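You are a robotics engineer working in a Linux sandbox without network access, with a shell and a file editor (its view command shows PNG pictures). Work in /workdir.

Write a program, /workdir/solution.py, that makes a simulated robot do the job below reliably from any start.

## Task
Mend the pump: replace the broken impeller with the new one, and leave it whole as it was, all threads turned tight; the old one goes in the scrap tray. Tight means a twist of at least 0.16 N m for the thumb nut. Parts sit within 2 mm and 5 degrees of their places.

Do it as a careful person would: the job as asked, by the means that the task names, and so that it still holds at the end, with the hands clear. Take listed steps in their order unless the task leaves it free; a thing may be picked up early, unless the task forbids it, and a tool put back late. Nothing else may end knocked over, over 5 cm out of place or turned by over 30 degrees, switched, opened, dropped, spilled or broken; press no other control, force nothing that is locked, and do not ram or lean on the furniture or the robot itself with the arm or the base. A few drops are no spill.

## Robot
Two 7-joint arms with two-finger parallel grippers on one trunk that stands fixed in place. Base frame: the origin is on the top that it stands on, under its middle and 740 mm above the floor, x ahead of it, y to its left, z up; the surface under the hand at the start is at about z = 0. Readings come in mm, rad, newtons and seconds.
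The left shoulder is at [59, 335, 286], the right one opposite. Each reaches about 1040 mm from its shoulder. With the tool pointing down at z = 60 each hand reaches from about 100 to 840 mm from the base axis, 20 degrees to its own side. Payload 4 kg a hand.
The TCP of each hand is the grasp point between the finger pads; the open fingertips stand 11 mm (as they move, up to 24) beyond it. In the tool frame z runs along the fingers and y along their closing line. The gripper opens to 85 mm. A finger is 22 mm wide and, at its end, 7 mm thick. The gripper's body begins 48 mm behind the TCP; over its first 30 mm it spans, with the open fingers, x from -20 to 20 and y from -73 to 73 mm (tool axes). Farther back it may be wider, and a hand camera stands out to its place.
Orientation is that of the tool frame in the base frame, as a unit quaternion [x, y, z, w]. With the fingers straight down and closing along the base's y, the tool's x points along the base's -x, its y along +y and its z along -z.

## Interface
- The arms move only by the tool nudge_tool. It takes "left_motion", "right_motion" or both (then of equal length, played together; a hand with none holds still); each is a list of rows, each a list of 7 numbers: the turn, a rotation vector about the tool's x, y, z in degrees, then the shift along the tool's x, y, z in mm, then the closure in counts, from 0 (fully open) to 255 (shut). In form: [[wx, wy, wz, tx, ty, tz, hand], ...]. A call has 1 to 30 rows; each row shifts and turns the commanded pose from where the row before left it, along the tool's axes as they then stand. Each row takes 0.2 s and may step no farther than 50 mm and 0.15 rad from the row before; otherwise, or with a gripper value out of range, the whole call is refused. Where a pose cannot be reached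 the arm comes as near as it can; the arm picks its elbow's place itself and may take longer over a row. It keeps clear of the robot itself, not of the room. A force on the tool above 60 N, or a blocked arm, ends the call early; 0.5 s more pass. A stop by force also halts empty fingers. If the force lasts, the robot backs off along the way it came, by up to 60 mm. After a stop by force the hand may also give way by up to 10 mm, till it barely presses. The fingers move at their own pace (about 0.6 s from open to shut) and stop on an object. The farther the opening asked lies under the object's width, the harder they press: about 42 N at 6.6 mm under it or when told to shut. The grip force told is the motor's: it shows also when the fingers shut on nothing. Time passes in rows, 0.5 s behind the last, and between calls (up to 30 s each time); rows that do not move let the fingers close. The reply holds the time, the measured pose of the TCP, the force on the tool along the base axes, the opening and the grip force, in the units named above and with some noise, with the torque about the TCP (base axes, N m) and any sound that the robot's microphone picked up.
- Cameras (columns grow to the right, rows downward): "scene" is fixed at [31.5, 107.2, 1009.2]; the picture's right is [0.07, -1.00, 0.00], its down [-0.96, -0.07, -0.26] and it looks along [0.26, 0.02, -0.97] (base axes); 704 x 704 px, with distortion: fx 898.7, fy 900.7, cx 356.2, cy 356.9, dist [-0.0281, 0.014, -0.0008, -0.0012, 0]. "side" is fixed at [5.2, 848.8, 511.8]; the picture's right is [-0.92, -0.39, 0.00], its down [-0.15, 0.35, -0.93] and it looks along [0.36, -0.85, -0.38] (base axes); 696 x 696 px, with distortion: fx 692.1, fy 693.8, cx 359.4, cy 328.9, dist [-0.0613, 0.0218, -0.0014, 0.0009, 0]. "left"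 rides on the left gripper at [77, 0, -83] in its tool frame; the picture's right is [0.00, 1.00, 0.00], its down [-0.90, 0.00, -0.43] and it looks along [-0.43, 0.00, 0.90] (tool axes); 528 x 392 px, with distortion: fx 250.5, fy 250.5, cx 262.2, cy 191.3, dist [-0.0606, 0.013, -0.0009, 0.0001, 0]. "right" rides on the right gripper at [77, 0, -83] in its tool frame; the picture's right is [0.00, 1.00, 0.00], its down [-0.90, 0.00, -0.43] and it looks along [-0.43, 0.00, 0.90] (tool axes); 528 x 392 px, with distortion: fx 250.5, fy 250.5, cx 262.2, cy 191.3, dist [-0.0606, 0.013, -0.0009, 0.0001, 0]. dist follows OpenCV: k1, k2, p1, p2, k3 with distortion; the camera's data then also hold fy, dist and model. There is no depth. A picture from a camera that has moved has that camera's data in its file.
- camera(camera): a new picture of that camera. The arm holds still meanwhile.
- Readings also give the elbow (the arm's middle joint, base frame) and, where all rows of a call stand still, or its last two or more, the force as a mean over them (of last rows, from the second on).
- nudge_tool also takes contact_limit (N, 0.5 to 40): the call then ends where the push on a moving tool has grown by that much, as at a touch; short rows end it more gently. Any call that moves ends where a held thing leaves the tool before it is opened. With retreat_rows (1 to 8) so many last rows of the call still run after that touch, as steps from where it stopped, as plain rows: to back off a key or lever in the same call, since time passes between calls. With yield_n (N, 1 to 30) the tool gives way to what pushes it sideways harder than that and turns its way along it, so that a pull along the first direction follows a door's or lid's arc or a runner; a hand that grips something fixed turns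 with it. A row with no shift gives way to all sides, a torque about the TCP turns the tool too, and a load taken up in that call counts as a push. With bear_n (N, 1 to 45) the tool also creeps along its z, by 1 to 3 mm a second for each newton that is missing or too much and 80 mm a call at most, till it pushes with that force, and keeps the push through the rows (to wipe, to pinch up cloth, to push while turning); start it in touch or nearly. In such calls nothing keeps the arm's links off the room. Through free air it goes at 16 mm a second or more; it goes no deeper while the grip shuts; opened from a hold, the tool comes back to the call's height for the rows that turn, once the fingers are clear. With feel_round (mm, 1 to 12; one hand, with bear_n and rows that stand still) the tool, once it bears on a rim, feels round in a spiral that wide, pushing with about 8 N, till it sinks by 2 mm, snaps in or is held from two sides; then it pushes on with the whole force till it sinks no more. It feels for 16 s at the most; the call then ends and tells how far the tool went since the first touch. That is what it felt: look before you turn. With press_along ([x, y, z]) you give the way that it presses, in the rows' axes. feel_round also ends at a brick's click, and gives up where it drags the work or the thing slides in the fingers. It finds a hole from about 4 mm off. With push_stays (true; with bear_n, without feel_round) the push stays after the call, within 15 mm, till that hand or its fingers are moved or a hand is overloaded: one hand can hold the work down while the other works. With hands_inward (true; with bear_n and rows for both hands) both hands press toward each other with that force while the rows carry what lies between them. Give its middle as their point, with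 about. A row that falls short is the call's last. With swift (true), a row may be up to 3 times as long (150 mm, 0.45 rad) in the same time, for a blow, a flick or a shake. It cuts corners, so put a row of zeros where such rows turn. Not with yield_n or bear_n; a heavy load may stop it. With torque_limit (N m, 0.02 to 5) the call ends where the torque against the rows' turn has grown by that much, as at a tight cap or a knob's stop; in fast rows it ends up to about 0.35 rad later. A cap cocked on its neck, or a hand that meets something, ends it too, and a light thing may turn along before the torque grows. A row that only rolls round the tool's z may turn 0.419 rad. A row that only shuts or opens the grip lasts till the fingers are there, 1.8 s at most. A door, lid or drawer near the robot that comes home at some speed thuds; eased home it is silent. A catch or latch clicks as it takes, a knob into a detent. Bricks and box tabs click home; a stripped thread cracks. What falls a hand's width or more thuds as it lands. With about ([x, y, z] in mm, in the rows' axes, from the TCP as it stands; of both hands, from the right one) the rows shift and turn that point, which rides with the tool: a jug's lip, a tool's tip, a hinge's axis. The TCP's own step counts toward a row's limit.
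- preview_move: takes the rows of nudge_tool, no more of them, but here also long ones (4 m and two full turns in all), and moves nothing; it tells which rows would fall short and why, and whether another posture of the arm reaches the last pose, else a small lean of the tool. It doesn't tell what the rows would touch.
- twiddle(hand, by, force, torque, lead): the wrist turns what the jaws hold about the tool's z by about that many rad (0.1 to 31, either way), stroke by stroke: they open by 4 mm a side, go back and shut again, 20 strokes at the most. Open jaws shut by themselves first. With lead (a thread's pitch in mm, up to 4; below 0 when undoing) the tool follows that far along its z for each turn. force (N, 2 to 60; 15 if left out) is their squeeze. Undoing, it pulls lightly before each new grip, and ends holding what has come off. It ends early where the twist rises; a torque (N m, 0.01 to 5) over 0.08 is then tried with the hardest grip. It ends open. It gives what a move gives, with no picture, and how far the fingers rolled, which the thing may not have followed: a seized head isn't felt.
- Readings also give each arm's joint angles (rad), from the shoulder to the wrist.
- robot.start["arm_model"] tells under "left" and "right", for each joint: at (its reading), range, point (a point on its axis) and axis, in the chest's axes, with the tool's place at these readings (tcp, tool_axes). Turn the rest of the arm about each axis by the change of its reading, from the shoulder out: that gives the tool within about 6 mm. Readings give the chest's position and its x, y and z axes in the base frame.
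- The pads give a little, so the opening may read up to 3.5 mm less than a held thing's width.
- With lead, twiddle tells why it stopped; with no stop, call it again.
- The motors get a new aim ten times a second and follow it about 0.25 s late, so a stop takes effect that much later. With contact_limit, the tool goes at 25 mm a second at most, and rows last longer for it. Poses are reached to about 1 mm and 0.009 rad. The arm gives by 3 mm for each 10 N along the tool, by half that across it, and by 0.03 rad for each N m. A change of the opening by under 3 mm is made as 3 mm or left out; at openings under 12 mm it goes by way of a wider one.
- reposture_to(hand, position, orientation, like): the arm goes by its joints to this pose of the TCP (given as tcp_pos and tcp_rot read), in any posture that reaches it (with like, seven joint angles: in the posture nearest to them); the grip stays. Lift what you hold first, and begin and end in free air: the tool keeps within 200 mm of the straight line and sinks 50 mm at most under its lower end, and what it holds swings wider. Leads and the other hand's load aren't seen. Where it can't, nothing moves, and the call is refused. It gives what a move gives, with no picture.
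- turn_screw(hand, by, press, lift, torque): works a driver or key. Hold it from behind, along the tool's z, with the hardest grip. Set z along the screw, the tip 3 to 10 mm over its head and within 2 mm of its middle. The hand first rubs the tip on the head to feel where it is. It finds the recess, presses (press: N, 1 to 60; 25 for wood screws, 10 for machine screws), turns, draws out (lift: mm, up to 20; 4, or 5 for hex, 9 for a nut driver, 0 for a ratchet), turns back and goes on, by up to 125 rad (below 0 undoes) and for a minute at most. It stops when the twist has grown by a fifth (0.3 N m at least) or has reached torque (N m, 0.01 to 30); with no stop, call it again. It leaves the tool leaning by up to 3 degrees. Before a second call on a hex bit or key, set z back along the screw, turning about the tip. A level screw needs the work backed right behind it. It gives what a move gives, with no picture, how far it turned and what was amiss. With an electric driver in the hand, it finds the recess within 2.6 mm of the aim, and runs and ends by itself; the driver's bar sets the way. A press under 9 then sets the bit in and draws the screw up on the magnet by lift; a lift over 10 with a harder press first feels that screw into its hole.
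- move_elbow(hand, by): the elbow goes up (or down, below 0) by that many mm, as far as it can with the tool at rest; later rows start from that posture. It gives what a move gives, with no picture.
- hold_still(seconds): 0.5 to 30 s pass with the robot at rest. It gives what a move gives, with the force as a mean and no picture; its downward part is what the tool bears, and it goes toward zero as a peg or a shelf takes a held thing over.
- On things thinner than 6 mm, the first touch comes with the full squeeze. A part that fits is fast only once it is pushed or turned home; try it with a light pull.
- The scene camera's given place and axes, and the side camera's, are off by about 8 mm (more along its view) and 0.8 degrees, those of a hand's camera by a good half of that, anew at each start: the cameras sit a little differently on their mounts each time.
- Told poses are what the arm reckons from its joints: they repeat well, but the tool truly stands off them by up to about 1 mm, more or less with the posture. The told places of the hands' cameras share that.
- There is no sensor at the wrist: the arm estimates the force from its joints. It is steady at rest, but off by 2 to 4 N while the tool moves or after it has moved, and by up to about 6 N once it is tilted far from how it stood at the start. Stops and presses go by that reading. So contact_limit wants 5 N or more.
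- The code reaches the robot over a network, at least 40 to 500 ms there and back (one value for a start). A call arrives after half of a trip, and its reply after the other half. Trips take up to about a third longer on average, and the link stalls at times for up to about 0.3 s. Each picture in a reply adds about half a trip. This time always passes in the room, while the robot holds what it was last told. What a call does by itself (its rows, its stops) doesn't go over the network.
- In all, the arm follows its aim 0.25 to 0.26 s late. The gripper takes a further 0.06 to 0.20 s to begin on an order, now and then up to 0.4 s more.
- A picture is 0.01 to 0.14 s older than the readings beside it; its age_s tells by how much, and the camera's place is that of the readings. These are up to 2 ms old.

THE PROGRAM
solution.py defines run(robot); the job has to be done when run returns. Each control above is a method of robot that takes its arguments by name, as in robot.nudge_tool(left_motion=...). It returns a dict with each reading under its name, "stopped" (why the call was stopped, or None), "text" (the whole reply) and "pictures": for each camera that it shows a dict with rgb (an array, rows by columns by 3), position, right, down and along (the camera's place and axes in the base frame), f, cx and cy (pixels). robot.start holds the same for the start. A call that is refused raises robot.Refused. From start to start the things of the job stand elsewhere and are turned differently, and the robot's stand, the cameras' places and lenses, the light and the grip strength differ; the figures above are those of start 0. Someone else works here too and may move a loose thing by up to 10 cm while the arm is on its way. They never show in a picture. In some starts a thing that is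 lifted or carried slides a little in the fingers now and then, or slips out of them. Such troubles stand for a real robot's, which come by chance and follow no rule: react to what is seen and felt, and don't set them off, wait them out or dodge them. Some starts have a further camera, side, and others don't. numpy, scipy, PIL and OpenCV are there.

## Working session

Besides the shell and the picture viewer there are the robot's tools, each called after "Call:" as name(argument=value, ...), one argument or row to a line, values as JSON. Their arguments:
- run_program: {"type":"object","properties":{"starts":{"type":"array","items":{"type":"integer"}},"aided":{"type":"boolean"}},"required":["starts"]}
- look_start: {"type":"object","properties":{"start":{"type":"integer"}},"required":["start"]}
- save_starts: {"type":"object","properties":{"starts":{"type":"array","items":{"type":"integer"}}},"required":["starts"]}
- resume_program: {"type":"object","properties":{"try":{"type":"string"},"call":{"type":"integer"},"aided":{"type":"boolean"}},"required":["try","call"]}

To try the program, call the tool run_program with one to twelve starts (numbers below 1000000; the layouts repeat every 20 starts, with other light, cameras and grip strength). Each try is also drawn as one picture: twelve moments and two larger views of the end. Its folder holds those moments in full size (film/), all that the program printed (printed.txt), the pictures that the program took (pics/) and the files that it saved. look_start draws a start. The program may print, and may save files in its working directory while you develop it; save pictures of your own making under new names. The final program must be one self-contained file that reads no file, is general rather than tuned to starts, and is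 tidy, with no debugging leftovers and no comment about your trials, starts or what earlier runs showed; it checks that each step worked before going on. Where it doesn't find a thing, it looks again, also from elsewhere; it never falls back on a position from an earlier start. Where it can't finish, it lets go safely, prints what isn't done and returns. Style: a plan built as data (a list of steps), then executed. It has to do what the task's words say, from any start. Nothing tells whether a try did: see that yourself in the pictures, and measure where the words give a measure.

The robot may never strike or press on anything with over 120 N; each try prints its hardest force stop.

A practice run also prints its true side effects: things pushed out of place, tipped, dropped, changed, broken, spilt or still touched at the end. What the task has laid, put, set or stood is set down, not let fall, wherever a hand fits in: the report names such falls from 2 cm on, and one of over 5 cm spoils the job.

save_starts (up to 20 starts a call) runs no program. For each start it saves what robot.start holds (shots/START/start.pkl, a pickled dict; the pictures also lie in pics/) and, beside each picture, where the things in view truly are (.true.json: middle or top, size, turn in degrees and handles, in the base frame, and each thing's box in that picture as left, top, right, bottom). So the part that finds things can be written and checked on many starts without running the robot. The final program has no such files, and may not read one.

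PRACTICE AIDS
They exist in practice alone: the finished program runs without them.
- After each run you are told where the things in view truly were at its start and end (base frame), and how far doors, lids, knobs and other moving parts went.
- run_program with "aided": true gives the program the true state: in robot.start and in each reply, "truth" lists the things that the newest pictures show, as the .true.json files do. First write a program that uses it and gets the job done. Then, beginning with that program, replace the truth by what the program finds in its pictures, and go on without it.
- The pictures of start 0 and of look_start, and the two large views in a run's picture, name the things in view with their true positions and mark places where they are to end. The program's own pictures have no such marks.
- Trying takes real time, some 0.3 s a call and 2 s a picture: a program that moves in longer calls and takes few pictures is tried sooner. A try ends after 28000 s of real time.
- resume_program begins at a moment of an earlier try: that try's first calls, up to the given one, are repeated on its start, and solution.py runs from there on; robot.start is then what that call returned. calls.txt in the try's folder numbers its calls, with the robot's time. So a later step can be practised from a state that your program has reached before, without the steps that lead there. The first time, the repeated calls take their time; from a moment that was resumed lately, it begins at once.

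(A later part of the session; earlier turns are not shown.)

View /workdir/v/m.png

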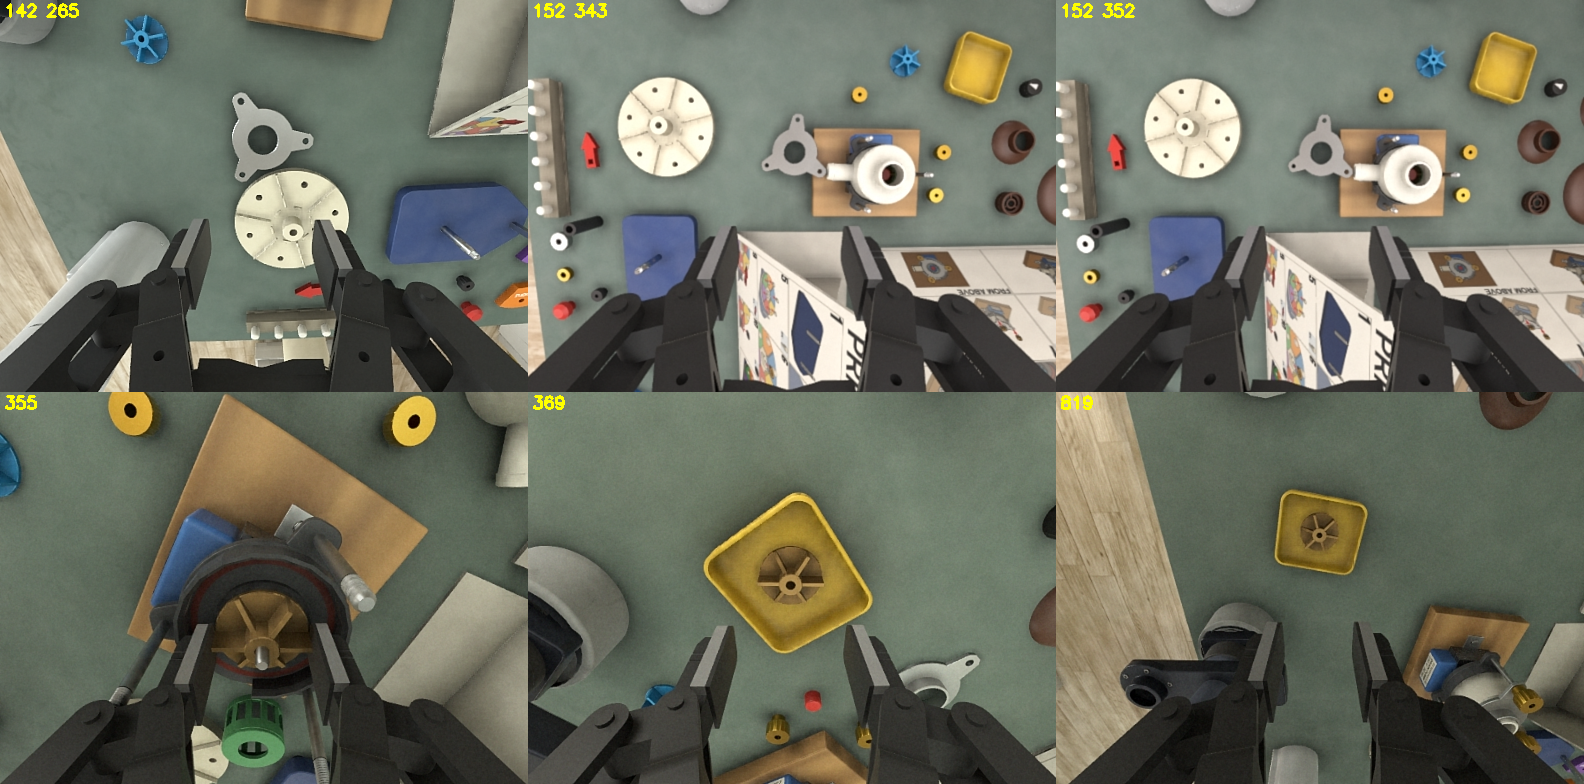

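```bash
cd /workdir && wc -l src/*.py && cat mk.sh && cat src/a_head.py src/b_shapes.py src/c_view.py src/d_fit.py
```

```text
   84 src/a_head.py
   60 src/b_shapes.py
  123 src/c_view.py
  186 src/d_fit.py
  134 src/e_arm.py
   72 src/f_room.py
  253 src/g_job.py
  378 src/h_hands.py
   44 src/i_plan.py
 1334 total
#!/bin/bash
# mk.sh [dev] [extra line]
cd /workdir; cat src/[a-i]_*.py > solution.py
if [ "$1" = dev ]; then cat dev.py >> solution.py; [ -n "$2" ] && echo "$2" >> solution.py; fi
python -c "import ast;ast.parse(open('/workdir/solution.py').read())" && wc -l solution.py
"""Mend the pump: strip it, scrap the broken impeller, fit the new one, rebuild and tighten it.

The right arm does the work. Things are found and measured by fitting their outlines to the
pictures of its hand camera. Lengths are in mm and angles in degrees unless said otherwise.
"""
from copy import copy
from dataclasses import dataclass, field
from itertools import chain, islice, product

import cv2
import numpy as np
from scipy import ndimage
from scipy.spatial.transform import Rotation


class Trouble(Exception):
    """A step did not work."""


# ---------------------------------------------------------------- geometry

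def rot(axis, degrees):
    return Rotation.from_euler(axis, degrees, degrees=True).as_matrix()


def wrap(angle, period=360.0):
    return (angle + period / 2) % period - period / 2


def ramp(value, low, high):
    return np.clip((value - low) / (high - low), 0.0, 1.0)


class Pose:
    """A position and a set of axes."""

    def __init__(self, pos=(0, 0, 0), axes=None, yaw=0.0):
        self.pos = np.array(pos, float)
        self.axes = rot('z', yaw) if axes is None else np.array(axes, float)

    def __call__(self, points):
        return np.asarray(points, float) @ self.axes.T + self.pos

    def __mul__(self, other):
        return Pose(self(other.pos), self.axes @ other.axes)

    def inverse(self):
        return Pose(-self.axes.T @ self.pos, self.axes.T)

    def nudged(self, shift=(0, 0, 0), turn=(0, 0, 0)):
        """Shifted along, and turned about, the outer frame's axes."""
        turned = Rotation.from_rotvec(turn, degrees=True).as_matrix() @ self.axes
        return Pose(self.pos + shift, turned)

    @property
    def xy(self):
        return self.pos[:2]

    @property
    def yaw(self):
        return np.degrees(np.arctan2(self.axes[1, 0], self.axes[0, 0]))


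def circle(radius, z, at=(0, 0), count=36):
    angles = np.linspace(0, 2 * np.pi, count, endpoint=False)
    return np.c_[at[0] + radius * np.cos(angles), at[1] + radius * np.sin(angles), np.full(count, z)]


def cylinder(radius, low, high, at=(0, 0)):
    return np.r_[circle(radius, low, at), circle(radius, high, at)]


def prism(corners, low, high):
    return np.array([[x, y, z] for z in (low, high) for x, y in corners], float)


def box(xs, ys, zs):
    return prism([(x, y) for x in xs for y in ys], *zs)


def around(points, angles):
    return [points @ rot('z', angle).T for angle in angles]


# ---------------------------------------------------------------- what things look like

@dataclass(eq=False)
class Shape:
    colour: str
    pieces: list                                 # convex solids, as their corners
    holes: list = field(default_factory=list)    # rims of dark holes, as (x, y, z, radius)
    covers: list = field(default_factory=list)   # solids that hide part of the outline
    period: float = 0.0                          # turn after which it looks the same; 0 if round

    def solids(self, pose):
        return [pose(solid) for solid in self.pieces + self.covers]

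    @property
    def height(self):
        return max(piece[:, 2].max() for piece in self.pieces)


# The pump's frame: the origin is on the table under its shaft, and x runs along the spout.
STUD_ANGLES = (60, 180, 300)
STUDS = [rot('z', angle) @ [51, 0, 0] for angle in STUD_ANGLES]
SPOUT = cylinder(11, 30, 70) @ rot('y', 90).T + [0, 0, 12]
EAR = prism([(30, -13.6), (56, -8.3), (60, -4), (60, 4), (56, 8.3), (30, 13.6)], 1.5, 3.3)
VANES = around(box((-22.8, 22.8), (-1.1, 1.1), (0, 14.8)), (0, 60, 120))

NUT = Shape('yellow', [cylinder(11.6, 8.8, 20.6), cylinder(7, 0, 8.8)], [(0, 0, 20.6, 3.1)])
CAP = Shape('red', [np.r_[cylinder(7.9, 0, 11), circle(7.4, 12.2)]])
TRAP = Shape('green', [cylinder(28.9, 0, 38.8)], [(0, 0, 38.8, 13.7)])
HOUSING = Shape('white', [cylinder(37.6, 0, 40.6), cylinder(16.2, 40.6, 60.6), SPOUT],
                [(0, 0, 60.6, 13.3)], period=360)
RING = Shape('white', [cylinder(36.8, 1.5, 3.3), cylinder(20.5, 3.3, 14.7)] + around(EAR, STUD_ANGLES),
             [(0, 0, 14.7, 17.6)] + [(x, y, 3.2, 3.7) for x, y, _ in STUDS], period=120)
IMPELLER = Shape('blue', [cylinder(22.9, 0, 2.2)] + VANES, [(0, 0, 15.7, 3.1)], period=60)
BROKEN_IMPELLER = Shape('tan', [cylinder(22.9, 0, 2.2), cylinder(8, 0, 15.7)], [(0, 0, 15.7, 3.1)])
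TRAY = Shape('yellow', [np.concatenate([np.r_[circle(9.3, 0, (x, y)), circle(11.5, 21.5, (x, y))]
                                        for x in (-31, 31) for y in (-36.2, 36.2)])], period=180)
BOARD = Shape('wood', [box((-84.7, 84.7), (-69.8, 69.8), (4, 22))], period=180,
              covers=[cylinder(42, 18, 112), SPOUT + [0, 0, 66], box((-32, 32), (-62, -20), (18, 55))]
              + [cylinder(13, 60, 140, stud) for stud in STUDS])
THREE_NUTS = Shape('yellow', [cylinder(11.6, 121.8, 133.6, stud) for stud in STUDS],
                   [(x, y, 133.6, 3.1) for x, y, _ in STUDS], period=120)


def fingertip(opening):
    """How far the fingertips stand beyond the TCP at this opening."""
    return 10.8 + 0.925 * (np.sqrt(57.15 ** 2 - (37.6 - (85 - opening) / 2) ** 2) - 43.04)


def finger_solids(opening):
    """The fingers and their links as convex solids in the tool frame."""
    tip, half = fingertip(opening), opening / 2
    pad = box((-11, 11), (half, half + 8), (tip - 38, tip))
    knuckle = np.r_[box((-14, 14), (half + 6, half + 17), (tip - 19, tip - 19)),
                    box((-14, 14), (half + 3, half + 34), (tip - 56, tip - 50))]
    link = np.r_[box((-19, 19), (half + 10, half + 40), (tip - 60, tip - 45)),
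                 box((-19, 19), (8, 66), (-75, -75))]
    palm = box((-22, 22), (-45, 45), (-75, -55))
    return [solid * [1, side, 1] for solid in (pad, knuckle, link) for side in (1, -1)] + [palm]


# ---------------------------------------------------------------- pictures

def mat_colour(rgb, hint=None):
    """The mat's colour in this picture: its commonest tint, near the hinted one if given."""
    pixels = rgb[::3, ::3].reshape(-1, 3)
    logs = np.log(pixels)
    tints = logs[:, [0, 2]] - logs[:, [1]]
    if hint is None:
        greenish = tints.sum(axis=1) < -0.1
        tint = np.median(tints[greenish], axis=0)
    else:
        tint = np.log(hint[[0, 2]] / hint[1])
    for radius in (0.07, 0.05, 0.04):
        near = (np.linalg.norm(tints - tint, axis=1) < radius) & (pixels[:, 1] > 55)
        if near.mean() < 0.03:
            return hint
        tint = tints[near].mean(axis=0)
    return np.median(pixels[near], axis=0)


class Lens:
    """How a camera differs from what is told of it: its place on its mount and its focal length."""

    def __init__(self):
        self.adjust(np.zeros(7))

    def adjust(self, errors):
        self.errors = np.array(errors)
        self.mount = Pose().nudged(errors[:3], errors[3:6])
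        self.zoom = 1 + errors[6] / 100


class View:
    """A picture with its camera, and its colours measured against the mat's."""

    def __init__(self, picture, lens, mat_hint=None, hiding=()):
        axes = np.array([picture['right'], picture['down'], picture['along']], float).T
        self.told = Pose(picture['position'], axes)
        self.lens = lens
        self.focal = np.array([picture['f'], picture.get('fy', picture['f'])], float)
        self.centre = np.array([picture['cx'], picture['cy']], float)
        self.dist = np.array(picture.get('dist', np.zeros(5)), float)
        rgb = cv2.GaussianBlur(np.asarray(picture['rgb'], np.float32), (0, 0), 0.7) + 4
        self.mat = mat_colour(rgb, mat_hint)
        self.rgb = rgb / self.mat.astype(np.float32)
        self.size = rgb.shape[:2]
        self.hidden = self.paint(hiding, grow=2)
        self.maps = {}

    @property
    def camera(self):
        return self.told * self.lens.mount

    def project(self, points):
        local = self.camera.inverse()(points)
        flat = np.clip(local[..., :2] / np.maximum(local[..., 2:], 1.0), -3, 3)
        k1, k2, p1, p2, k3 = self.dist
        x, y = flat[..., 0], flat[..., 1]
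        r2 = np.minimum(x * x + y * y, 2.5)
        gain = 1 + r2 * (k1 + r2 * (k2 + r2 * k3))
        bent = np.stack([x * gain + 2 * p1 * x * y + p2 * (r2 + 2 * x * x),
                         y * gain + 2 * p2 * x * y + p1 * (r2 + 2 * y * y)], axis=-1)
        return bent * self.focal * self.lens.zoom + self.centre

    def on_level(self, pixel, z):
        """Where a pixel's ray meets the level z."""
        bent = (np.reshape(pixel, (1, 1, 2)) - self.centre) / (self.focal * self.lens.zoom)
        flat = cv2.undistortPoints(bent, np.eye(3), self.dist).ravel()
        camera = self.camera
        ray = camera.axes @ [*flat, 1.0]
        return camera.pos + ray * (z - camera.pos[2]) / min(ray[2], -1e-3)

    def paint(self, solids, grow=0):
        """A mask of the pixels that these convex solids cover."""
        mask = np.zeros(self.size, np.uint8)
        for solid in solids:
            hull = cv2.convexHull(np.round(self.project(solid) * 16).astype(np.int32))
            cv2.fillConvexPoly(mask, hull, 1, shift=4)
        return cv2.dilate(mask, np.ones((2 * grow + 1,) * 2, np.uint8)) > 0

    def behind(self, solids):
        """The same view, less what these solids hide."""
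        view = copy(self)
        view.hidden = self.hidden | self.paint(solids, grow=2)
        return view

    def shows(self, pixels, margin=3):
        """Which of these pixels lie in the picture and clear of the fingers."""
        limits = np.array(self.size[::-1]) - 1
        inside = ((pixels >= margin) & (pixels <= limits - margin)).all(axis=-1)
        return inside & ~self.at(self.hidden, pixels)

    def at(self, image, pixels):
        nearest = np.clip(np.round(pixels).astype(int), 0, np.array(self.size[::-1]) - 1)
        return image[nearest[..., 1], nearest[..., 0]]

    def share(self, colour):
        """How much each pixel, from 0 to 1, is of this colour."""
        if colour not in self.maps:
            logs = np.log(self.rgb)
            if colour == 'mat':
                logs = cv2.GaussianBlur(logs, (0, 0), 1.2)
            red, blue = logs[..., 0] - logs[..., 1], logs[..., 2] - logs[..., 1]
            self.maps[colour] = COLOURS[colour](red, blue, logs.mean(axis=2)).astype(np.float32)
        return self.maps[colour]


# Colours by log(red / green), log(blue / green) and log(brightness), all relative to the mat.
COLOURS = {
    'wood': lambda r, b, v: (ramp(r, .14, .24) * ramp(r, .58, .48)
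                             * ramp(b, -.08, -.16) * ramp(b, -.65, -.5)),
    'tan': lambda r, b, v: ramp(r, .12, .22) * ramp(b, -.1, -.18) * ramp(b, -.58, -.42),
    'yellow': lambda r, b, v: ramp(b, -.3, -.55) * ramp(r, -.05, .05) * ramp(r, .7, .6),
    'blue': lambda r, b, v: ramp(b - r, .25, .55) * ramp(r, -.05, -.2) * ramp(b, .03, .12),
    'green': lambda r, b, v: ramp(-r - b, .2, .45) * ramp(r, -.05, -.15) * ramp(b, -.05, -.15),
    'red': lambda r, b, v: ramp(r, .4, .7) * ramp(b, -.4, -.25),
    'white': lambda r, b, v: (np.maximum(ramp(v, .15, .3), ramp(r + b, .05, .11) * ramp(v, -.35, -.15))
                              * ramp(np.hypot(r - .1, b - .03), .26, .18)),
    'mat': lambda r, b, v: (ramp(np.abs(r + b + .01), .085, .065) * ramp(np.abs(r - b - .05), .21, .17)
                            * ramp(v, -.7, -.55) * ramp(v, .6, .5)),
}


# ---------------------------------------------------------------- fitting shapes to pictures

def outline(shape, pose, view):
    """Visible points of the shape's outline and holes: (own points, outward normals, on a hole?)."""
    points, normals, on_hole = [], [], []
    solids = [pose(piece) for piece in shape.pieces]
    for index, piece in enumerate(shape.pieces):
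        pixels = view.project(solids[index])
        corners = cv2.convexHull(pixels.astype(np.float32), returnPoints=False).ravel()
        corners = np.r_[corners, corners[0]]
        run = np.r_[0, np.cumsum(np.linalg.norm(np.diff(pixels[corners], axis=0), axis=1))]
        marks = np.arange(0.7, min(run[-1], 4000), 2.0)
        own, ahead = (np.stack([np.interp(marks + step, run, piece[corners, axis]) for axis in range(3)], 1)
                      for step in (0, 0.2))
        here = view.project(pose(own))
        along = view.project(pose(ahead)) - here
        normal = along[:, ::-1] * [1, -1] / (np.linalg.norm(along, axis=1, keepdims=True) + 1e-9)
        normal *= np.sign(((here - pixels.mean(axis=0)) * normal).sum(axis=1, keepdims=True))
        others = view.paint(solids[:index] + solids[index + 1:] + [pose(cover) for cover in shape.covers])
        keep = ~view.at(others, here + 1.5 * normal) & ~view.at(others, here + 3 * normal)
        points.append(own[keep])
        normals.append(normal[keep])
        on_hole.append(np.zeros(keep.sum(), bool))
    for x, y, z, radius in shape.holes:
        own = circle(radius, z, (x, y), 18 if radius < 6 else 48)
        here = view.project(pose(own))
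        along = np.roll(here, -1, axis=0) - np.roll(here, 1, axis=0)
        normal = along[:, ::-1] * [1, -1] / (np.linalg.norm(along, axis=1, keepdims=True) + 1e-9)
        points.append(own)
        normals.append(normal * np.sign(((here.mean(axis=0) - here) * normal).sum(axis=1, keepdims=True)))
        on_hole.append(np.ones(len(own), bool))
    points, normals, on_hole = (np.concatenate(part) for part in (points, normals, on_hole))
    here = view.project(pose(points))
    keep = view.shows(here - 2 * normals) & view.shows(here + 2 * normals)
    return points[keep], normals[keep], on_hole[keep]


def find_edges(shape, pose, view, reach):
    """For each outline point, the edge of the shape's colour within reach pixels across it."""
    points, normals, on_hole = outline(shape, pose, view)
    if not len(points):
        return points, normals, normals, on_hole, on_hole
    here = view.project(pose(points))
    steps = np.arange(-reach - 2.5, reach + 2.6, 0.5)
    grid = (here[:, None] + steps[None, :, None] * normals[:, None]).astype(np.float32)
    rgb, share = (cv2.remap(image, grid[..., 0], grid[..., 1], cv2.INTER_LINEAR, None, cv2.BORDER_REPLICATE)
                  for image in (view.rgb, view.share(shape.colour)))
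    slope = np.linalg.norm(rgb[:, 2:] - rgb[:, :-2], axis=2)[:, 3:-3]
    light = rgb.sum(axis=2)
    leaves = share[:, :-8] - share[:, 8:]
    darkens = ramp(light[:, 1:-7] / light[:, 7:-1], 1.05, 1.5)
    score = np.sqrt(slope) * np.where(on_hole[:, None], darkens, leaves)
    peak = (slope[:, 1:-1] >= slope[:, :-2]) & (slope[:, 1:-1] > slope[:, 2:])
    offsets = steps[5:-5]
    score = score[:, 1:-1] * peak * np.exp(-0.5 * (offsets / (reach + 1.0)) ** 2)
    rows, best = np.arange(len(points)), score.argmax(axis=1)
    before, top, after = (slope[rows, best + shift] for shift in range(3))
    offset = offsets[best] + 0.25 * np.clip((after - before) / (2 * top - before - after + 1e-9), -1, 1)
    return points, normals, here + offset[:, None] * normals, on_hole, score[rows, best] > 0.06


@dataclass
class Fit:
    pose: Pose
    support: float      # share of the visible outline that lies on an edge
    count: int          # how many points do


def fit(shapes, pose, views, give, reaches=(5, 3, 2, 2), lens_give=(0,) * 7):
    """Fit shapes that share one pose to the views.

    give tells how far each of x, y, z and the turns about them may stray (0 holds it).
    With lens_give, the views' lens is adjusted as well.
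    """
    lens = views[0].lens
    give = np.r_[give, 0.3, 0.5, lens_give]
    free = give > 0
    values = np.r_[np.zeros(8), lens.errors]

    def apply(chosen):
        values[free] = chosen
        if free[8:].any():
            lens.adjust(values[8:])
        return pose.nudged(values[:3], values[3:6])

    def misses(chosen, matches):
        moved, result = apply(chosen), []
        for view, (points, normals, edges, on_hole, found) in matches:
            across = ((view.project(moved(points[found])) - edges[found]) * normals[found]).sum(axis=1)
            result.append(across + np.where(on_hole[found], values[7], values[6]))
        return np.concatenate(result)

    best = values[free]
    for reach in reaches:
        matches = [(view, find_edges(shape, apply(best), view, reach)) for view in views for shape in shapes]
        total = sum(len(match[0]) for _, match in matches)
        if total < 8:
            return Fit(apply(best), 0.0, 0)
        for _ in range(4):
            miss = misses(best, matches)
            slopes = np.stack([misses(best + step, matches) - miss for step in 0.01 * np.eye(len(best))], 1) / 0.01
            weight = 1 / (1 + (miss / (0.25 * reach)) ** 2)
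            prior = 1 / give[free] ** 2
            best = best - np.linalg.solve((slopes.T * weight) @ slopes + np.diag(prior),
                                          (slopes.T * weight) @ miss + prior * best)
    count = int((np.abs(misses(best, matches)) < 1.0).sum())
    return Fit(apply(best), count / total, count)


def match_outline(shape, pose, view, window, turns):
    """Slide the shape's silhouette over the picture, at each of the turns: (score, best pose)."""
    votes = np.where(view.hidden, 0, 2 * view.share(shape.colour) - 1).astype(np.float32)
    anchor = pose(shape.pieces[0].mean(axis=0))
    best = -1.0, pose
    for turn in turns:
        turned = pose.nudged(turn=(0, 0, turn))
        body = view.paint([turned(piece) for piece in shape.pieces])
        if body.sum() < 12:
            continue
        band = int(np.clip(np.sqrt(body.sum()) / 8, 2, 7))
        brush = cv2.getStructuringElement(cv2.MORPH_ELLIPSE, (2 * band + 1,) * 2)
        clear = ~view.paint([turned(cover) for cover in shape.covers])
        inner = body & (cv2.erode(body.astype(np.uint8), brush) == 0) & clear
        outer = ~body & (cv2.dilate(body.astype(np.uint8), brush) > 0) & clear
        stencil = (inner / max(inner.sum(), 1) - outer / max(outer.sum(), 1)).astype(np.float32) / 2
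        left, top, wide, high = cv2.boundingRect((inner | outer).astype(np.uint8))
        if not wide:
            continue
        area = np.pad(votes, window)[top:top + high + 2 * window, left:left + wide + 2 * window]
        scores = cv2.matchTemplate(area, stencil[top:top + high, left:left + wide], cv2.TM_CCORR)
        _, score, _, shift = cv2.minMaxLoc(scores)
        if score > best[0]:
            moved = view.on_level(view.project(anchor) + shift - window, anchor[2])
            best = score, turned.nudged(moved - anchor)
    return best


def vane_yaw(pose, view):
    """An impeller's yaw, from the bright top edges of its vanes."""
    yaws = np.arange(0, 360, 1.5)
    tops = np.stack([circle(radius, 14.8, count=len(yaws)) for radius in range(10, 22, 2)]) + pose.pos
    pixels = view.project(tops).astype(np.float32)
    light = cv2.remap(view.rgb, pixels[..., 0], pixels[..., 1], cv2.INTER_LINEAR).sum(axis=(0, 2))
    ridge = light - np.maximum(np.roll(light, 7), np.roll(light, -7))
    folded = ndimage.gaussian_filter1d(ridge.reshape(6, -1).sum(axis=0), 1.5, mode='wrap')
    return pose.yaw + wrap(yaws[folded.argmax()] - pose.yaw, 60)


UPRIGHT = (30, 30, 0, 0, 0, 0)


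def settle_on(shape, pose, view, window):
    """The shape, upright at the pose's height, within window pixels of that pose; or None.

    It keeps the pose's yaw unless the view speaks for another.
    """
    turns = wrap(np.arange(0, shape.period, 6), shape.period) if shape.period else [0]
    score, match = match_outline(shape, pose, view, window, turns)
    if score < 0.3:
        return None
    if shape is IMPELLER:
        match = fit([shape], match, [view], UPRIGHT, (4, 2)).pose
        return fit([shape], Pose(match.pos, yaw=vane_yaw(match, view)), [view], UPRIGHT, (2, 2))
    if not shape.period:
        return fit([shape], match, [view], UPRIGHT)
    turned = fit([shape], match, [view], (*UPRIGHT[:5], 20))
    unturned = fit([shape], Pose(turned.pose.pos, pose.axes), [view], (*UPRIGHT[:5], 0.4))
    return turned if turned.count > unturned.count + 10 else unturned


def search(shape, view, z, allowed):
    """All places in a view where the shape seems to stand at height z, best first."""
    piece = shape.pieces[0]
    middle = piece.mean(axis=0)[2] + z
    radius = np.linalg.norm(piece[:, :2], axis=1).max()
    scale = radius * view.focal[0] / (view.camera.pos[2] - middle)
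    share = np.where(view.hidden, 0, view.share(shape.colour)).astype(np.float32)
    blob = cv2.GaussianBlur(share, (0, 0), 0.6 * scale) - cv2.GaussianBlur(share, (0, 0), 1.2 * scale)
    peaks = np.argwhere((blob == ndimage.maximum_filter(blob, int(scale) + 3)) & (blob > 0.04))
    places = [view.on_level(peak[::-1].astype(float), middle) for peak in
              sorted(peaks, key=lambda peak: -blob[tuple(peak)])]
    fits = [settle_on(shape, Pose([*place[:2], z]), view, int(0.6 * scale) + 3)
            for place in [place for place in places if allowed(place[:2])][:8]]
    return sorted((found for found in fits if found), key=lambda found: -found.support)
```

```bash
cd /workdir && cat src/e_arm.py src/f_room.py src/g_job.py
```

```text
# ---------------------------------------------------------------- the arm
# A stance is the TCP's x, y and z, the tool's yaw, and its lean about the fingers' closing line.

UP = np.array([0, 0, 1, 0, 0])
SHUT = 255
PITCH = 1.0


def attitude(yaw, lean):
    """The tool's axes. At yaw 0 the fingers close along y, and the camera is on the robot's side."""
    turn = Rotation.from_euler('ZY', np.stack([yaw, -lean], axis=-1), degrees=True)
    return turn.as_matrix() @ np.diag([-1.0, 1.0, -1.0])


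def stance_of(tool):
    yaw, pitch, _ = Rotation.from_matrix(tool.axes @ attitude(0, 0).T).as_euler('ZYX', degrees=True)
    return np.r_[tool.pos, yaw, -pitch]


def tool_of(stance):
    return Pose(stance[:3], attitude(*stance[3:]))


def between(way, climb=15):
    """Stances along a way, one for each row."""
    stances = []
    for start, end in zip(way, way[1:]):
        change = end - start
        count = max(np.linalg.norm(change[:2]) / 40, abs(change[2]) / climb, np.linalg.norm(change[3:]) / 8)
        stances.extend(np.linspace(start, end, int(count) + 2)[1:])
    return np.array(stances)


class Arm:
    def __init__(self, robot, side):
        self.robot, self.side, self.closure = robot, side, 0
        joints = robot.start['arm_model'][side]
        self.shoulder = np.add(robot.start['chest position'], joints['point'][1])
        self.read(robot.start)

    def read(self, reply):
        axes = Rotation.from_quat(reply[f'{self.side}_tcp_rot']).as_matrix()
        self.tool = Pose(reply[f'{self.side}_tcp_pos'], axes)
        self.stance = self.unwound(stance_of(self.tool))
        self.width = reply[f'{self.side}_grip_width']
        self.stopped = reply['stopped'] or ''
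        self.gripping = self.closure == SHUT and self.width > 8 and 'left the tool' not in self.stopped

    def heading(self, stances):
        return np.degrees(np.arctan2(stances[..., 1] - self.shoulder[1], stances[..., 0] - self.shoulder[0]))

    def unwound(self, stances):
        """The same stances, each with its yaw counted within the wrist's range."""
        stances = np.array(stances, float)
        middle = self.heading(stances) - 150
        stances[..., 3] = middle + wrap(stances[..., 3] - middle)
        return stances

    def reaches(self, stances):
        wrists = stances[:, :3] - 310 * attitude(stances[:, 3], stances[:, 4])[..., 2]
        stretch = np.linalg.norm(wrists - self.shoulder, axis=1)
        roll = stances[:, 3] - self.heading(stances)
        return (stretch > 266) & (stretch < 715) & (roll > -300) & (roll < -8)

    def play(self, rows, **limits):
        motion = [[float(value) for value in row] for row in rows]
        self.read(self.robot.nudge_tool(**{f'{self.side}_motion': motion}, **limits))
        if self.closure == SHUT and not self.gripping:
            raise Trouble('the fingers are empty')
        if self.stopped and not limits:
            raise Trouble(self.stopped)

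    def move(self, *way, climb=15, **limits):
        stances = between([self.stance, *way], climb)
        for first in range(0, len(stances), 30):
            tool, rows = self.tool, []
            for stance in stances[first:first + 30]:
                step = tool.inverse() * tool_of(stance)
                shift = np.round(step.pos, 1)
                turn = np.round(Rotation.from_matrix(step.axes).as_rotvec(degrees=True), 1)
                rows.append([*turn, *shift, self.closure])
                tool = tool * Pose().nudged(shift, turn)
            self.play(rows, **limits)
            if self.stopped:
                return
            if np.linalg.norm(self.tool.pos - tool.pos) > 12:
                raise Trouble('the arm falls short')

    def settle(self, goal):
        """Go to a stance close by, as exactly as the arm can."""
        for _ in range(4):
            self.move(goal, climb=5)
            error = np.abs(self.stance - goal)
            if np.hypot(*error[:2]) < 0.35 and error[2] < 1 and error[3:].max() < 0.4:
                return
        if error.max() > 3:
            raise Trouble('the arm falls short')

    def lower(self, goal, push=6, climb=2):
        """Go down until there, or until something is felt twice; tells how far above the goal that is."""
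        for _ in range(4):
            before = self.stance[2]
            self.move(goal, climb=climb, contact_limit=push)
            if not self.stopped or before - self.stance[2] < 1:
                break
        return self.stance[2] - goal[2]

    def open(self, opening):
        self.closure = round((85 - opening) * 3)
        self.play([[0] * 6 + [self.closure]])

    def shut(self):
        self.closure = SHUT
        self.play([[0] * 6 + [SHUT]])

    def snatch(self):
        """Shut the fingers while the hand is already on its way up."""
        steps = [(0.5, self.closure)] * 2 + [(0.5, SHUT)] * 5 + [(2, SHUT)] * 2
        self.closure = SHUT
        self.play([[0, 0, 0, 0, 0, -step, closure] for step, closure in steps])

    def roll(self, angle, lead=0.0, press=0.0, **limits):
        """Roll clockwise (below 0: back), going press mm deeper at once and lead mm with each turn."""
        count = int(abs(angle) / 8.3) + 1
        depths = np.round(np.r_[0, press + np.linspace(0, lead * angle / 360, count + 1)[1:]], 1)
        self.play([[0, 0, round(angle / count, 1), 0, 0, step, self.closure] for step in np.diff(depths)], **limits)

    def twiddle(self, angle, torque):
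        """Turn clockwise by this angle at most, and let go. Tells whether the torque was reached."""
        self.read(self.robot.twiddle(hand=self.side, by=float(np.radians(angle)), lead=PITCH, force=25, torque=torque))
        self.closure, self.gripping = round((85 - self.width) * 3), False
        return 'rose to the torque' in self.stopped


# ---------------------------------------------------------------- room to move

CELL = 2.5
FLOOR = np.stack(np.meshgrid(np.arange(-100, 600, CELL), np.arange(-480, 420, CELL), [0.0], indexing='ij'),
                 axis=-1)[:, :, 0]
BACK = 445                  # what stands beyond this x is taken to be as tall as a leaflet
CLUTTER_TOP, LEAFLET_TOP = 45, 275
ROBOT = [cylinder(55, 0, 60), cylinder(40, 0, 105, (45, 0)), cylinder(27, 0, 999),
         cylinder(50, 0, 999, (60, 330)), cylinder(50, 0, 999, (60, -330))]


def cell_of(points):
    cells = np.round((points[..., :2] - FLOOR[0, 0, :2]) / CELL).astype(int)
    return tuple(np.moveaxis(np.clip(cells, 0, np.array(FLOOR.shape[:2]) - 1), -1, 0))


def footprint(solid, grow=0):
    mask = np.zeros(FLOOR.shape[:2], np.uint8)
    cv2.fillConvexPoly(mask, cv2.convexHull(np.stack(cell_of(solid)[::-1], axis=1).astype(np.int32)), 1)
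    return cv2.dilate(mask, cv2.getStructuringElement(cv2.MORPH_ELLIPSE, (2 * grow + 1,) * 2)) > 0


def bare_mat(view):
    """The cells of the floor that a view shows, from well above, as bare mat."""
    rays = FLOOR - view.camera.pos
    steep = np.hypot(rays[..., 0], rays[..., 1]) < -1.1 * rays[..., 2]
    pixels = view.project(FLOOR[steep])
    bare = np.zeros_like(steep)
    bare[steep] = view.shows(pixels) & view.at(ndimage.binary_opening(view.share('mat') > 0.5, iterations=3), pixels)
    return bare


def hand_balls(opening):
    """Balls (x, y, z, radius) that hold the hand, its camera and the wrist, in the tool frame."""
    tip, half = fingertip(opening), opening / 2
    finger = [(5, half + 3, tip - 5, 6), (5, half + 6, tip - 18, 8), (3, half + 11, tip - 32, 12),
              (3, half + 17, tip - 48, 15), (9, 55 + half / 4, -62, 10), (9, 58, -95, 11), (6, 28, -70, 20)]
    fingers = np.concatenate([np.multiply(finger, (x, y, 1, 1)) for x in (1, -1) for y in (1, -1)])
    return np.r_[fingers, [(0, 0, -105, 42), (0, 0, -160, 46), (0, 0, -220, 50),
                           (84, 0, -93, 34), (50, 0, -180, 36)]]


class Room:
    """What stands on the table, as a map of heights."""

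    def __init__(self, bare, solids):
        heights = np.where(bare, 0, np.where(FLOOR[..., 0] > BACK, LEAFLET_TOP, CLUTTER_TOP))
        for solid in ROBOT + solids:
            heights = np.maximum(heights, footprint(solid) * int(np.ceil(solid[:, 2].max())))
        self.levels = [(top, CELL * (ndimage.distance_transform_edt(heights < top) - 0.5))
                       for top in np.unique(heights[heights > 0])]

    def gap(self, centres, radii):
        """For each set of balls, how near it comes to anything."""
        cells = cell_of(centres)
        gaps = [np.hypot(np.maximum(distance[cells], 0), np.maximum(centres[..., 2] - top, 0))
                for top, distance in self.levels]
        return (np.min(gaps, axis=0) - radii).min(axis=-1)

    def hand_gap(self, stances, opening):
        balls = hand_balls(opening)
        turned = np.einsum('sij,bj->sbi', attitude(stances[:, 3], stances[:, 4]), balls[:, :3])
        return self.gap(stances[:, None, :3] + turned, balls[:, 3])

    def shape_gap(self, shape, yaw, places):
        """The gap round a shape that stands at each of these places."""
        middles = np.array([piece.mean(axis=0) * (1, 1, 0) for piece in shape.pieces])
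        radii = [np.linalg.norm((piece - middle)[:, :2], axis=1).max()
                 for piece, middle in zip(shape.pieces, middles)]
        return self.gap(places[:, None] + Pose(yaw=yaw)(middles), np.array(radii))


# ---------------------------------------------------------------- the parts

@dataclass(eq=False)
class Part:
    name: str
    shape: Shape
    seat: tuple         # its foot's place in the pump's frame
    mouth: float        # the height of its foot from which the pump guides it
    width: float        # where the fingers take it
    opening: float      # of the fingers round it
    grip: float         # the fingertips' height above its foot
    key: float = 15     # it fits again after this turn
    jaws: tuple = tuple(range(0, 180, 15))   # directions across it in which the fingers may close
    push: float = 6     # newtons that seat it
    slack: float = 2.2  # it has gone in if it comes this near to its seat

    @property
    def hand_yaws(self):
        return np.add.outer(self.jaws, (90, 270)).ravel()


NUTS = [Part(f'thumb nut {number}', NUT, (x, y, 113), 121, width=24, opening=33, grip=5, slack=1.2)
        for number, (x, y, _) in enumerate(STUDS, 1)]
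CLAMP_RING = Part('clamp ring', RING, (0, 0, 109), 127, width=41, opening=52, grip=4.8, key=360)
PUMP_HOUSING = Part('housing', HOUSING, (0, 0, 66), 105, width=33, opening=44, grip=45, key=360)
COIN_TRAP = Part('coin trap', TRAP, (0, 0, 66), 100, width=58, opening=68, grip=22, key=360, jaws=(30, 90, 150))
LOCK_CAP = Part('lock cap', CAP, (0, 0, 87), 96, width=16, opening=27, grip=1.3, push=18)
OLD_IMPELLER = Part('broken impeller', BROKEN_IMPELLER, (0, 0, 71), 96, width=46, opening=52, grip=6.5, jaws=(120,))
NEW_IMPELLER = Part('new impeller', IMPELLER, (0, 0, 71), 96, width=46, opening=52, grip=3, key=60,
                    jaws=(0, 60, 120), slack=9)

THREAD_TURNS = 6.15         # from where a nut catches to where it bears on the ring
SNUG, FIRM = 0.25, 0.45     # N m, as the wrist reads them
CARRY = 152                 # what travels at this height clears the pump
BOARD_TOP, TRAY_FLOOR = 22, 4
LOOKOUTS = [(400, -190, 320, 0, -20), (380, 110, 320, 0, -20), (270, -30, 320, 0, -20),
            (270, -230, 320, -90, -20), (240, 150, 320, -90, -20), (200, -90, 320, -90, -20)]
SECOND_TRIES = [(0, 0), (0, 0), (1.2, 0), (-1.2, 0), (0, 1.2), (0, -1.2), (2.2, 0), (-2.2, 0)]


def apart(first, second):
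    """How much two poses differ, in mm or degrees."""
    return max(np.linalg.norm(first.xy - second.xy), abs(wrap(first.yaw - second.yaw)))


def upright(pose, z):
    return Pose([*pose.xy, z], yaw=pose.yaw)


def in_reach(xy):
    return 60 < xy[0] < 480 and -380 < xy[1] < 320


class Eyes:
    """Looking and getting about: knows where things are, and keeps the hand clear of them."""

    def __init__(self, robot):
        self.robot = robot
        self.arm = Arm(robot, 'right')
        self.lens, self.mat = Lens(), None
        self.bare = np.zeros(FLOOR.shape[:2], bool)
        self.pump = self.tray = None
        self.loose = {}                                         # part: its pose, if off the pump
        self.turns = {nut: THREAD_TURNS for nut in NUTS}        # how far each nut is screwed on
        self.held, self.hold = None, None                       # a part, and its pose in the tool frame

    # ------------------------------------------------------------ what is where

    def seat_of(self, part, z=None):
        if z is None:
            z = part.seat[2] + PITCH * (THREAD_TURNS - max(0, self.turns.get(part, THREAD_TURNS)))
        return self.pump * Pose([*part.seat[:2], z])

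    def pose_of(self, part):
        if part is self.held:
            return self.arm.tool * self.hold
        return self.loose.get(part) or self.seat_of(part)

    def on_pump(self, part):
        return np.linalg.norm(self.pose_of(part).xy - self.seat_of(part).xy) < 10

    def ground(self, xy):
        """The height of what a thing that lies here rests on."""
        for pose, shape, z in ((self.pump, BOARD, BOARD_TOP), (self.tray, TRAY, TRAY_FLOOR)):
            if pose and (np.abs(pose.inverse()([*xy, 0])[:2]) < shape.pieces[0].max(axis=0)[:2]).all():
                return z
        return 0

    def room(self, less=(), more=()):
        things = [(self.pump, BOARD), (self.tray, TRAY)]
        things += [(pose, part.shape) for part, pose in self.loose.items() if part is not self.held]
        solids = [solid for pose, shape in things if pose and pose not in less for solid in shape.solids(pose)]
        return Room(self.bare, solids + list(more))

    def claim(self, shape, pose):
        """Take the ground under a known thing off the map of unknown clutter."""
        for piece in shape.pieces:
            self.bare |= footprint(pose(piece), grow=3)

    # ------------------------------------------------------------ getting about

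    def travel(self, goal):
        """Go up, across and down to a stance, by way of the middle if the hand can't turn on the way."""
        arm, room = self.arm, self.room()
        here, goal = arm.stance, arm.unwound(goal)
        below = here[2] - self.pose_of(self.held).pos[2] if self.held else 25
        up, over = (stance + UP * max(0, CARRY + below - stance[2]) for stance in (here, goal))
        middle = [290, np.clip((here[1] + goal[1]) / 2, -200, 100), max(up[2], over[2])]
        ways = [up, over], [up, np.r_[middle, here[3:]], np.r_[middle, goal[3:]], over]
        way = max(ways, key=lambda way: min(room.hand_gap(between(way)[:-1 or None], arm.width).min(initial=3), 3))
        arm.move(*way, goal)
        if np.abs(arm.stance - goal).max() > 4:
            arm.settle(goal)

    def rate(self, stances, opening, room):
        """How good each stance is; -inf where it is out of reach or the hand has no room."""
        gap = room.hand_gap(stances, opening)
        roll = np.abs(stances[:, 3] - self.arm.heading(stances) + 140)
        merit = np.minimum(gap, 18) - roll / 30 - 2 * np.abs(stances[:, 4])
        return np.where(self.arm.reaches(stances) & (gap > 2), merit, -np.inf)

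    def look(self):
        arm = self.arm
        picture = self.robot.camera(camera=arm.side)['pictures'][arm.side]
        view = View(picture, self.lens, self.mat, [arm.tool(solid) for solid in finger_solids(arm.width)])
        if self.pump:
            self.bare |= bare_mat(view)
        return view

    def look_down(self, xy, z=225, yaw=-90):
        """A view from over a place, or from as near to that as the hand has room."""
        wish = np.array([*xy, z, yaw, 0])
        changes = [(0, 0, rise, turn, 0) for rise in (0, 40, 80) for turn in range(-180, 180, 30)]
        stances = self.arm.unwound(wish + sorted(changes, key=lambda change: change[2] + abs(change[3])))
        fine = self.arm.reaches(stances) & (self.room().hand_gap(stances, self.arm.width) > 15)
        self.travel(stances[fine][0] if fine.any() else LOOKOUTS[2])
        return self.look()

    def looks_around(self, xy):
        """Views from ever farther from a place."""
        yield self.look_down(xy, 225, self.arm.stance[3])
        yield self.look_down(xy, 260, self.arm.stance[3] + 120)
        for stance in sorted(LOOKOUTS, key=lambda stance: np.linalg.norm(stance[:2] - xy)):
            self.travel(stance)
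            yield self.look()

    def past_hand(self, view):
        return view.behind(self.held.shape.solids(self.pose_of(self.held))) if self.held else view

    # ------------------------------------------------------------ finding things

    def survey(self):
        """Find the pump, measure the camera against it, and then find the tray and the new impeller."""
        self.pump, views, boards = None, [], []
        for stance in LOOKOUTS:
            self.travel(stance)
            views.append(self.look())
            self.mat = np.median([view.mat for view in views], axis=0)
            self.bare |= bare_mat(views[-1])
            boards += [fit([BOARD], found.pose, views[-1:], (30, 30, 15, 1, 1, 10))
                       for found in search(BOARD, views[-1], 0, in_reach)[:2]]
            if len(views) >= 3 and any(found.support > 0.6 and found.count > 100 for found in boards):
                break
        else:
            raise Trouble('the pump is not to be seen')
        pump = upright(max(boards, key=lambda found: found.count * found.support).pose, 0)
        views = self.calibrate(pump, views)
        self.bare = np.any([bare_mat(view) for view in views], axis=0)
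        self.claim(BOARD, self.pump)
        self.tray = self.seek('the tray', TRAY, self.pump.xy, views)
        self.loose[NEW_IMPELLER] = self.seek('the new impeller', IMPELLER, self.pump.xy, views)

    def calibrate(self, pump, far):
        near = [self.look_down(pump.xy + (0, aside), z, yaw)
                for aside, z, yaw in ((40, 220, -10), (-40, 250, -70), (40, 235, -130), (-30, 220, -190))]
        give, lens_give = (30, 30, 0, 0, 0, 10), (5, 5, 10, 0.5, 0.5, 0.5, 0.6)
        pump = match_outline(BOARD, pump, near[0], 40, range(-6, 7, 3))[1]
        pump = fit([BOARD], pump, near, give, (16, 10, 6), lens_give).pose
        pump = max((pump, pump.nudged(turn=(0, 0, 180))),
                   key=lambda pose: sum(match_outline(THREE_NUTS, pose, view, 12, [0])[0] for view in near))
        pump = fit([BOARD, THREE_NUTS], pump, near, give, (12, 8, 5, 3), lens_give).pose
        pump = fit([BOARD, THREE_NUTS], pump, near + far, give, (6, 4, 3, 2, 2), lens_give).pose
        if min(fit([BOARD, THREE_NUTS], pump, [view], (0.5,) * 3 + (0,) * 3, (2,)).support for view in near) < 0.6:
            self.lens.adjust(np.zeros(7))
            raise Trouble('the views of the pump do not agree')
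        self.pump = pump
        return far + near

    def seek(self, name, shape, near, views=(), taken=()):
        """Search for a thing in these views and then in new ones, starting near a place."""
        def candidates(view):
            for z in (0,) if shape in (BOARD, TRAY) else (0, BOARD_TOP, TRAY_FLOOR):
                def allowed(xy):
                    return (in_reach(xy) and (shape in (BOARD, TRAY) or self.ground(xy) == z)
                            and all(np.linalg.norm(xy - other) > 15 for other in taken))
                yield from (found for found in search(shape, view, z, allowed)
                            if found.support > 0.6 and allowed(found.pose.xy))

        for batch in chain([views], ([self.past_hand(view)] for view in self.looks_around(near))):
            found = [found for view in batch for found in candidates(view)]
            if found:
                pose = max(found, key=lambda found: found.count * found.support ** 2).pose
                self.claim(shape, pose)
                return pose
        raise Trouble(f'{name} is not to be seen')

    def sight_pump(self, view):
        """Measure the pump in this view, or else find it again. Tells whether it was where expected."""
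        found = fit([BOARD], upright(self.pump, 0), [self.past_hand(view)], (2, 2, 0.4, 0, 0, 1.5), (6, 3, 2, 2))
        if found.support > 0.6 and found.count > 60:
            self.pump = upright(found.pose, 0)
            return True
        pump = self.seek('the pump', BOARD, self.pump.xy, [self.past_hand(view)])
        self.pump = Pose(pump.pos, yaw=self.pump.yaw + wrap(pump.yaw - self.pump.yaw, 180))
        return False

    def sight(self, part, view):
        """Measure a part in this view, or else find it again. Tells whether it was where expected."""
        if part not in self.loose:
            return self.sight_pump(view)
        before = self.loose[part]
        found = settle_on(part.shape, before, view, 14)
        if found and found.support > 0.55:
            self.loose[part] = found.pose
            return True
        others = [pose.xy for other, pose in self.loose.items() if other is not part]
        pose = self.seek(f'the {part.name}', part.shape, before.xy, [view], others)
        period = part.shape.period
        self.loose[part] = Pose(pose.pos, yaw=before.yaw + (period and wrap(pose.yaw - before.yaw, period)))
        return False

    def sight_tray(self, view):
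        view = self.past_hand(view)
        found = settle_on(TRAY, self.tray, view, 10)
        there = found and found.support > 0.5 and found.count > 40
        self.tray = found.pose if there else self.seek('the tray', TRAY, self.tray.xy, [view])
        return there

    def pump_lifted(self, part, view):
        """Whether the pump has come up with a part that is being drawn off it."""
        fits = [fit([BOARD], self.pump.nudged((0, 0, rise)), [self.past_hand(view)], (3, 3, 5, 2, 2, 2), (8, 4, 2))
                for rise in (0, 8, 16)]
        return max(fits, key=lambda found: found.count).pose([*part.seat[:2], 0])[2] > 5

    def above_seat(self, part, view, heights=(0,)):
        """How far above its seat the view shows a part on the pump; None if it is not seen there."""
        if not self.sight_pump(view):
            return None
        seat = self.seat_of(part, part.seat[2])
        found = max((fit([part.shape], seat.nudged((0, 0, height)), [view], (0.5, 0.5, 2, 0, 0, 0), (4, 2, 2))
                     for height in heights), key=lambda found: found.count)
        there = found.support > 0.3 and np.linalg.norm(found.pose.xy - seat.xy) < 2
        return found.pose.pos[2] - part.seat[2] if there else None
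```

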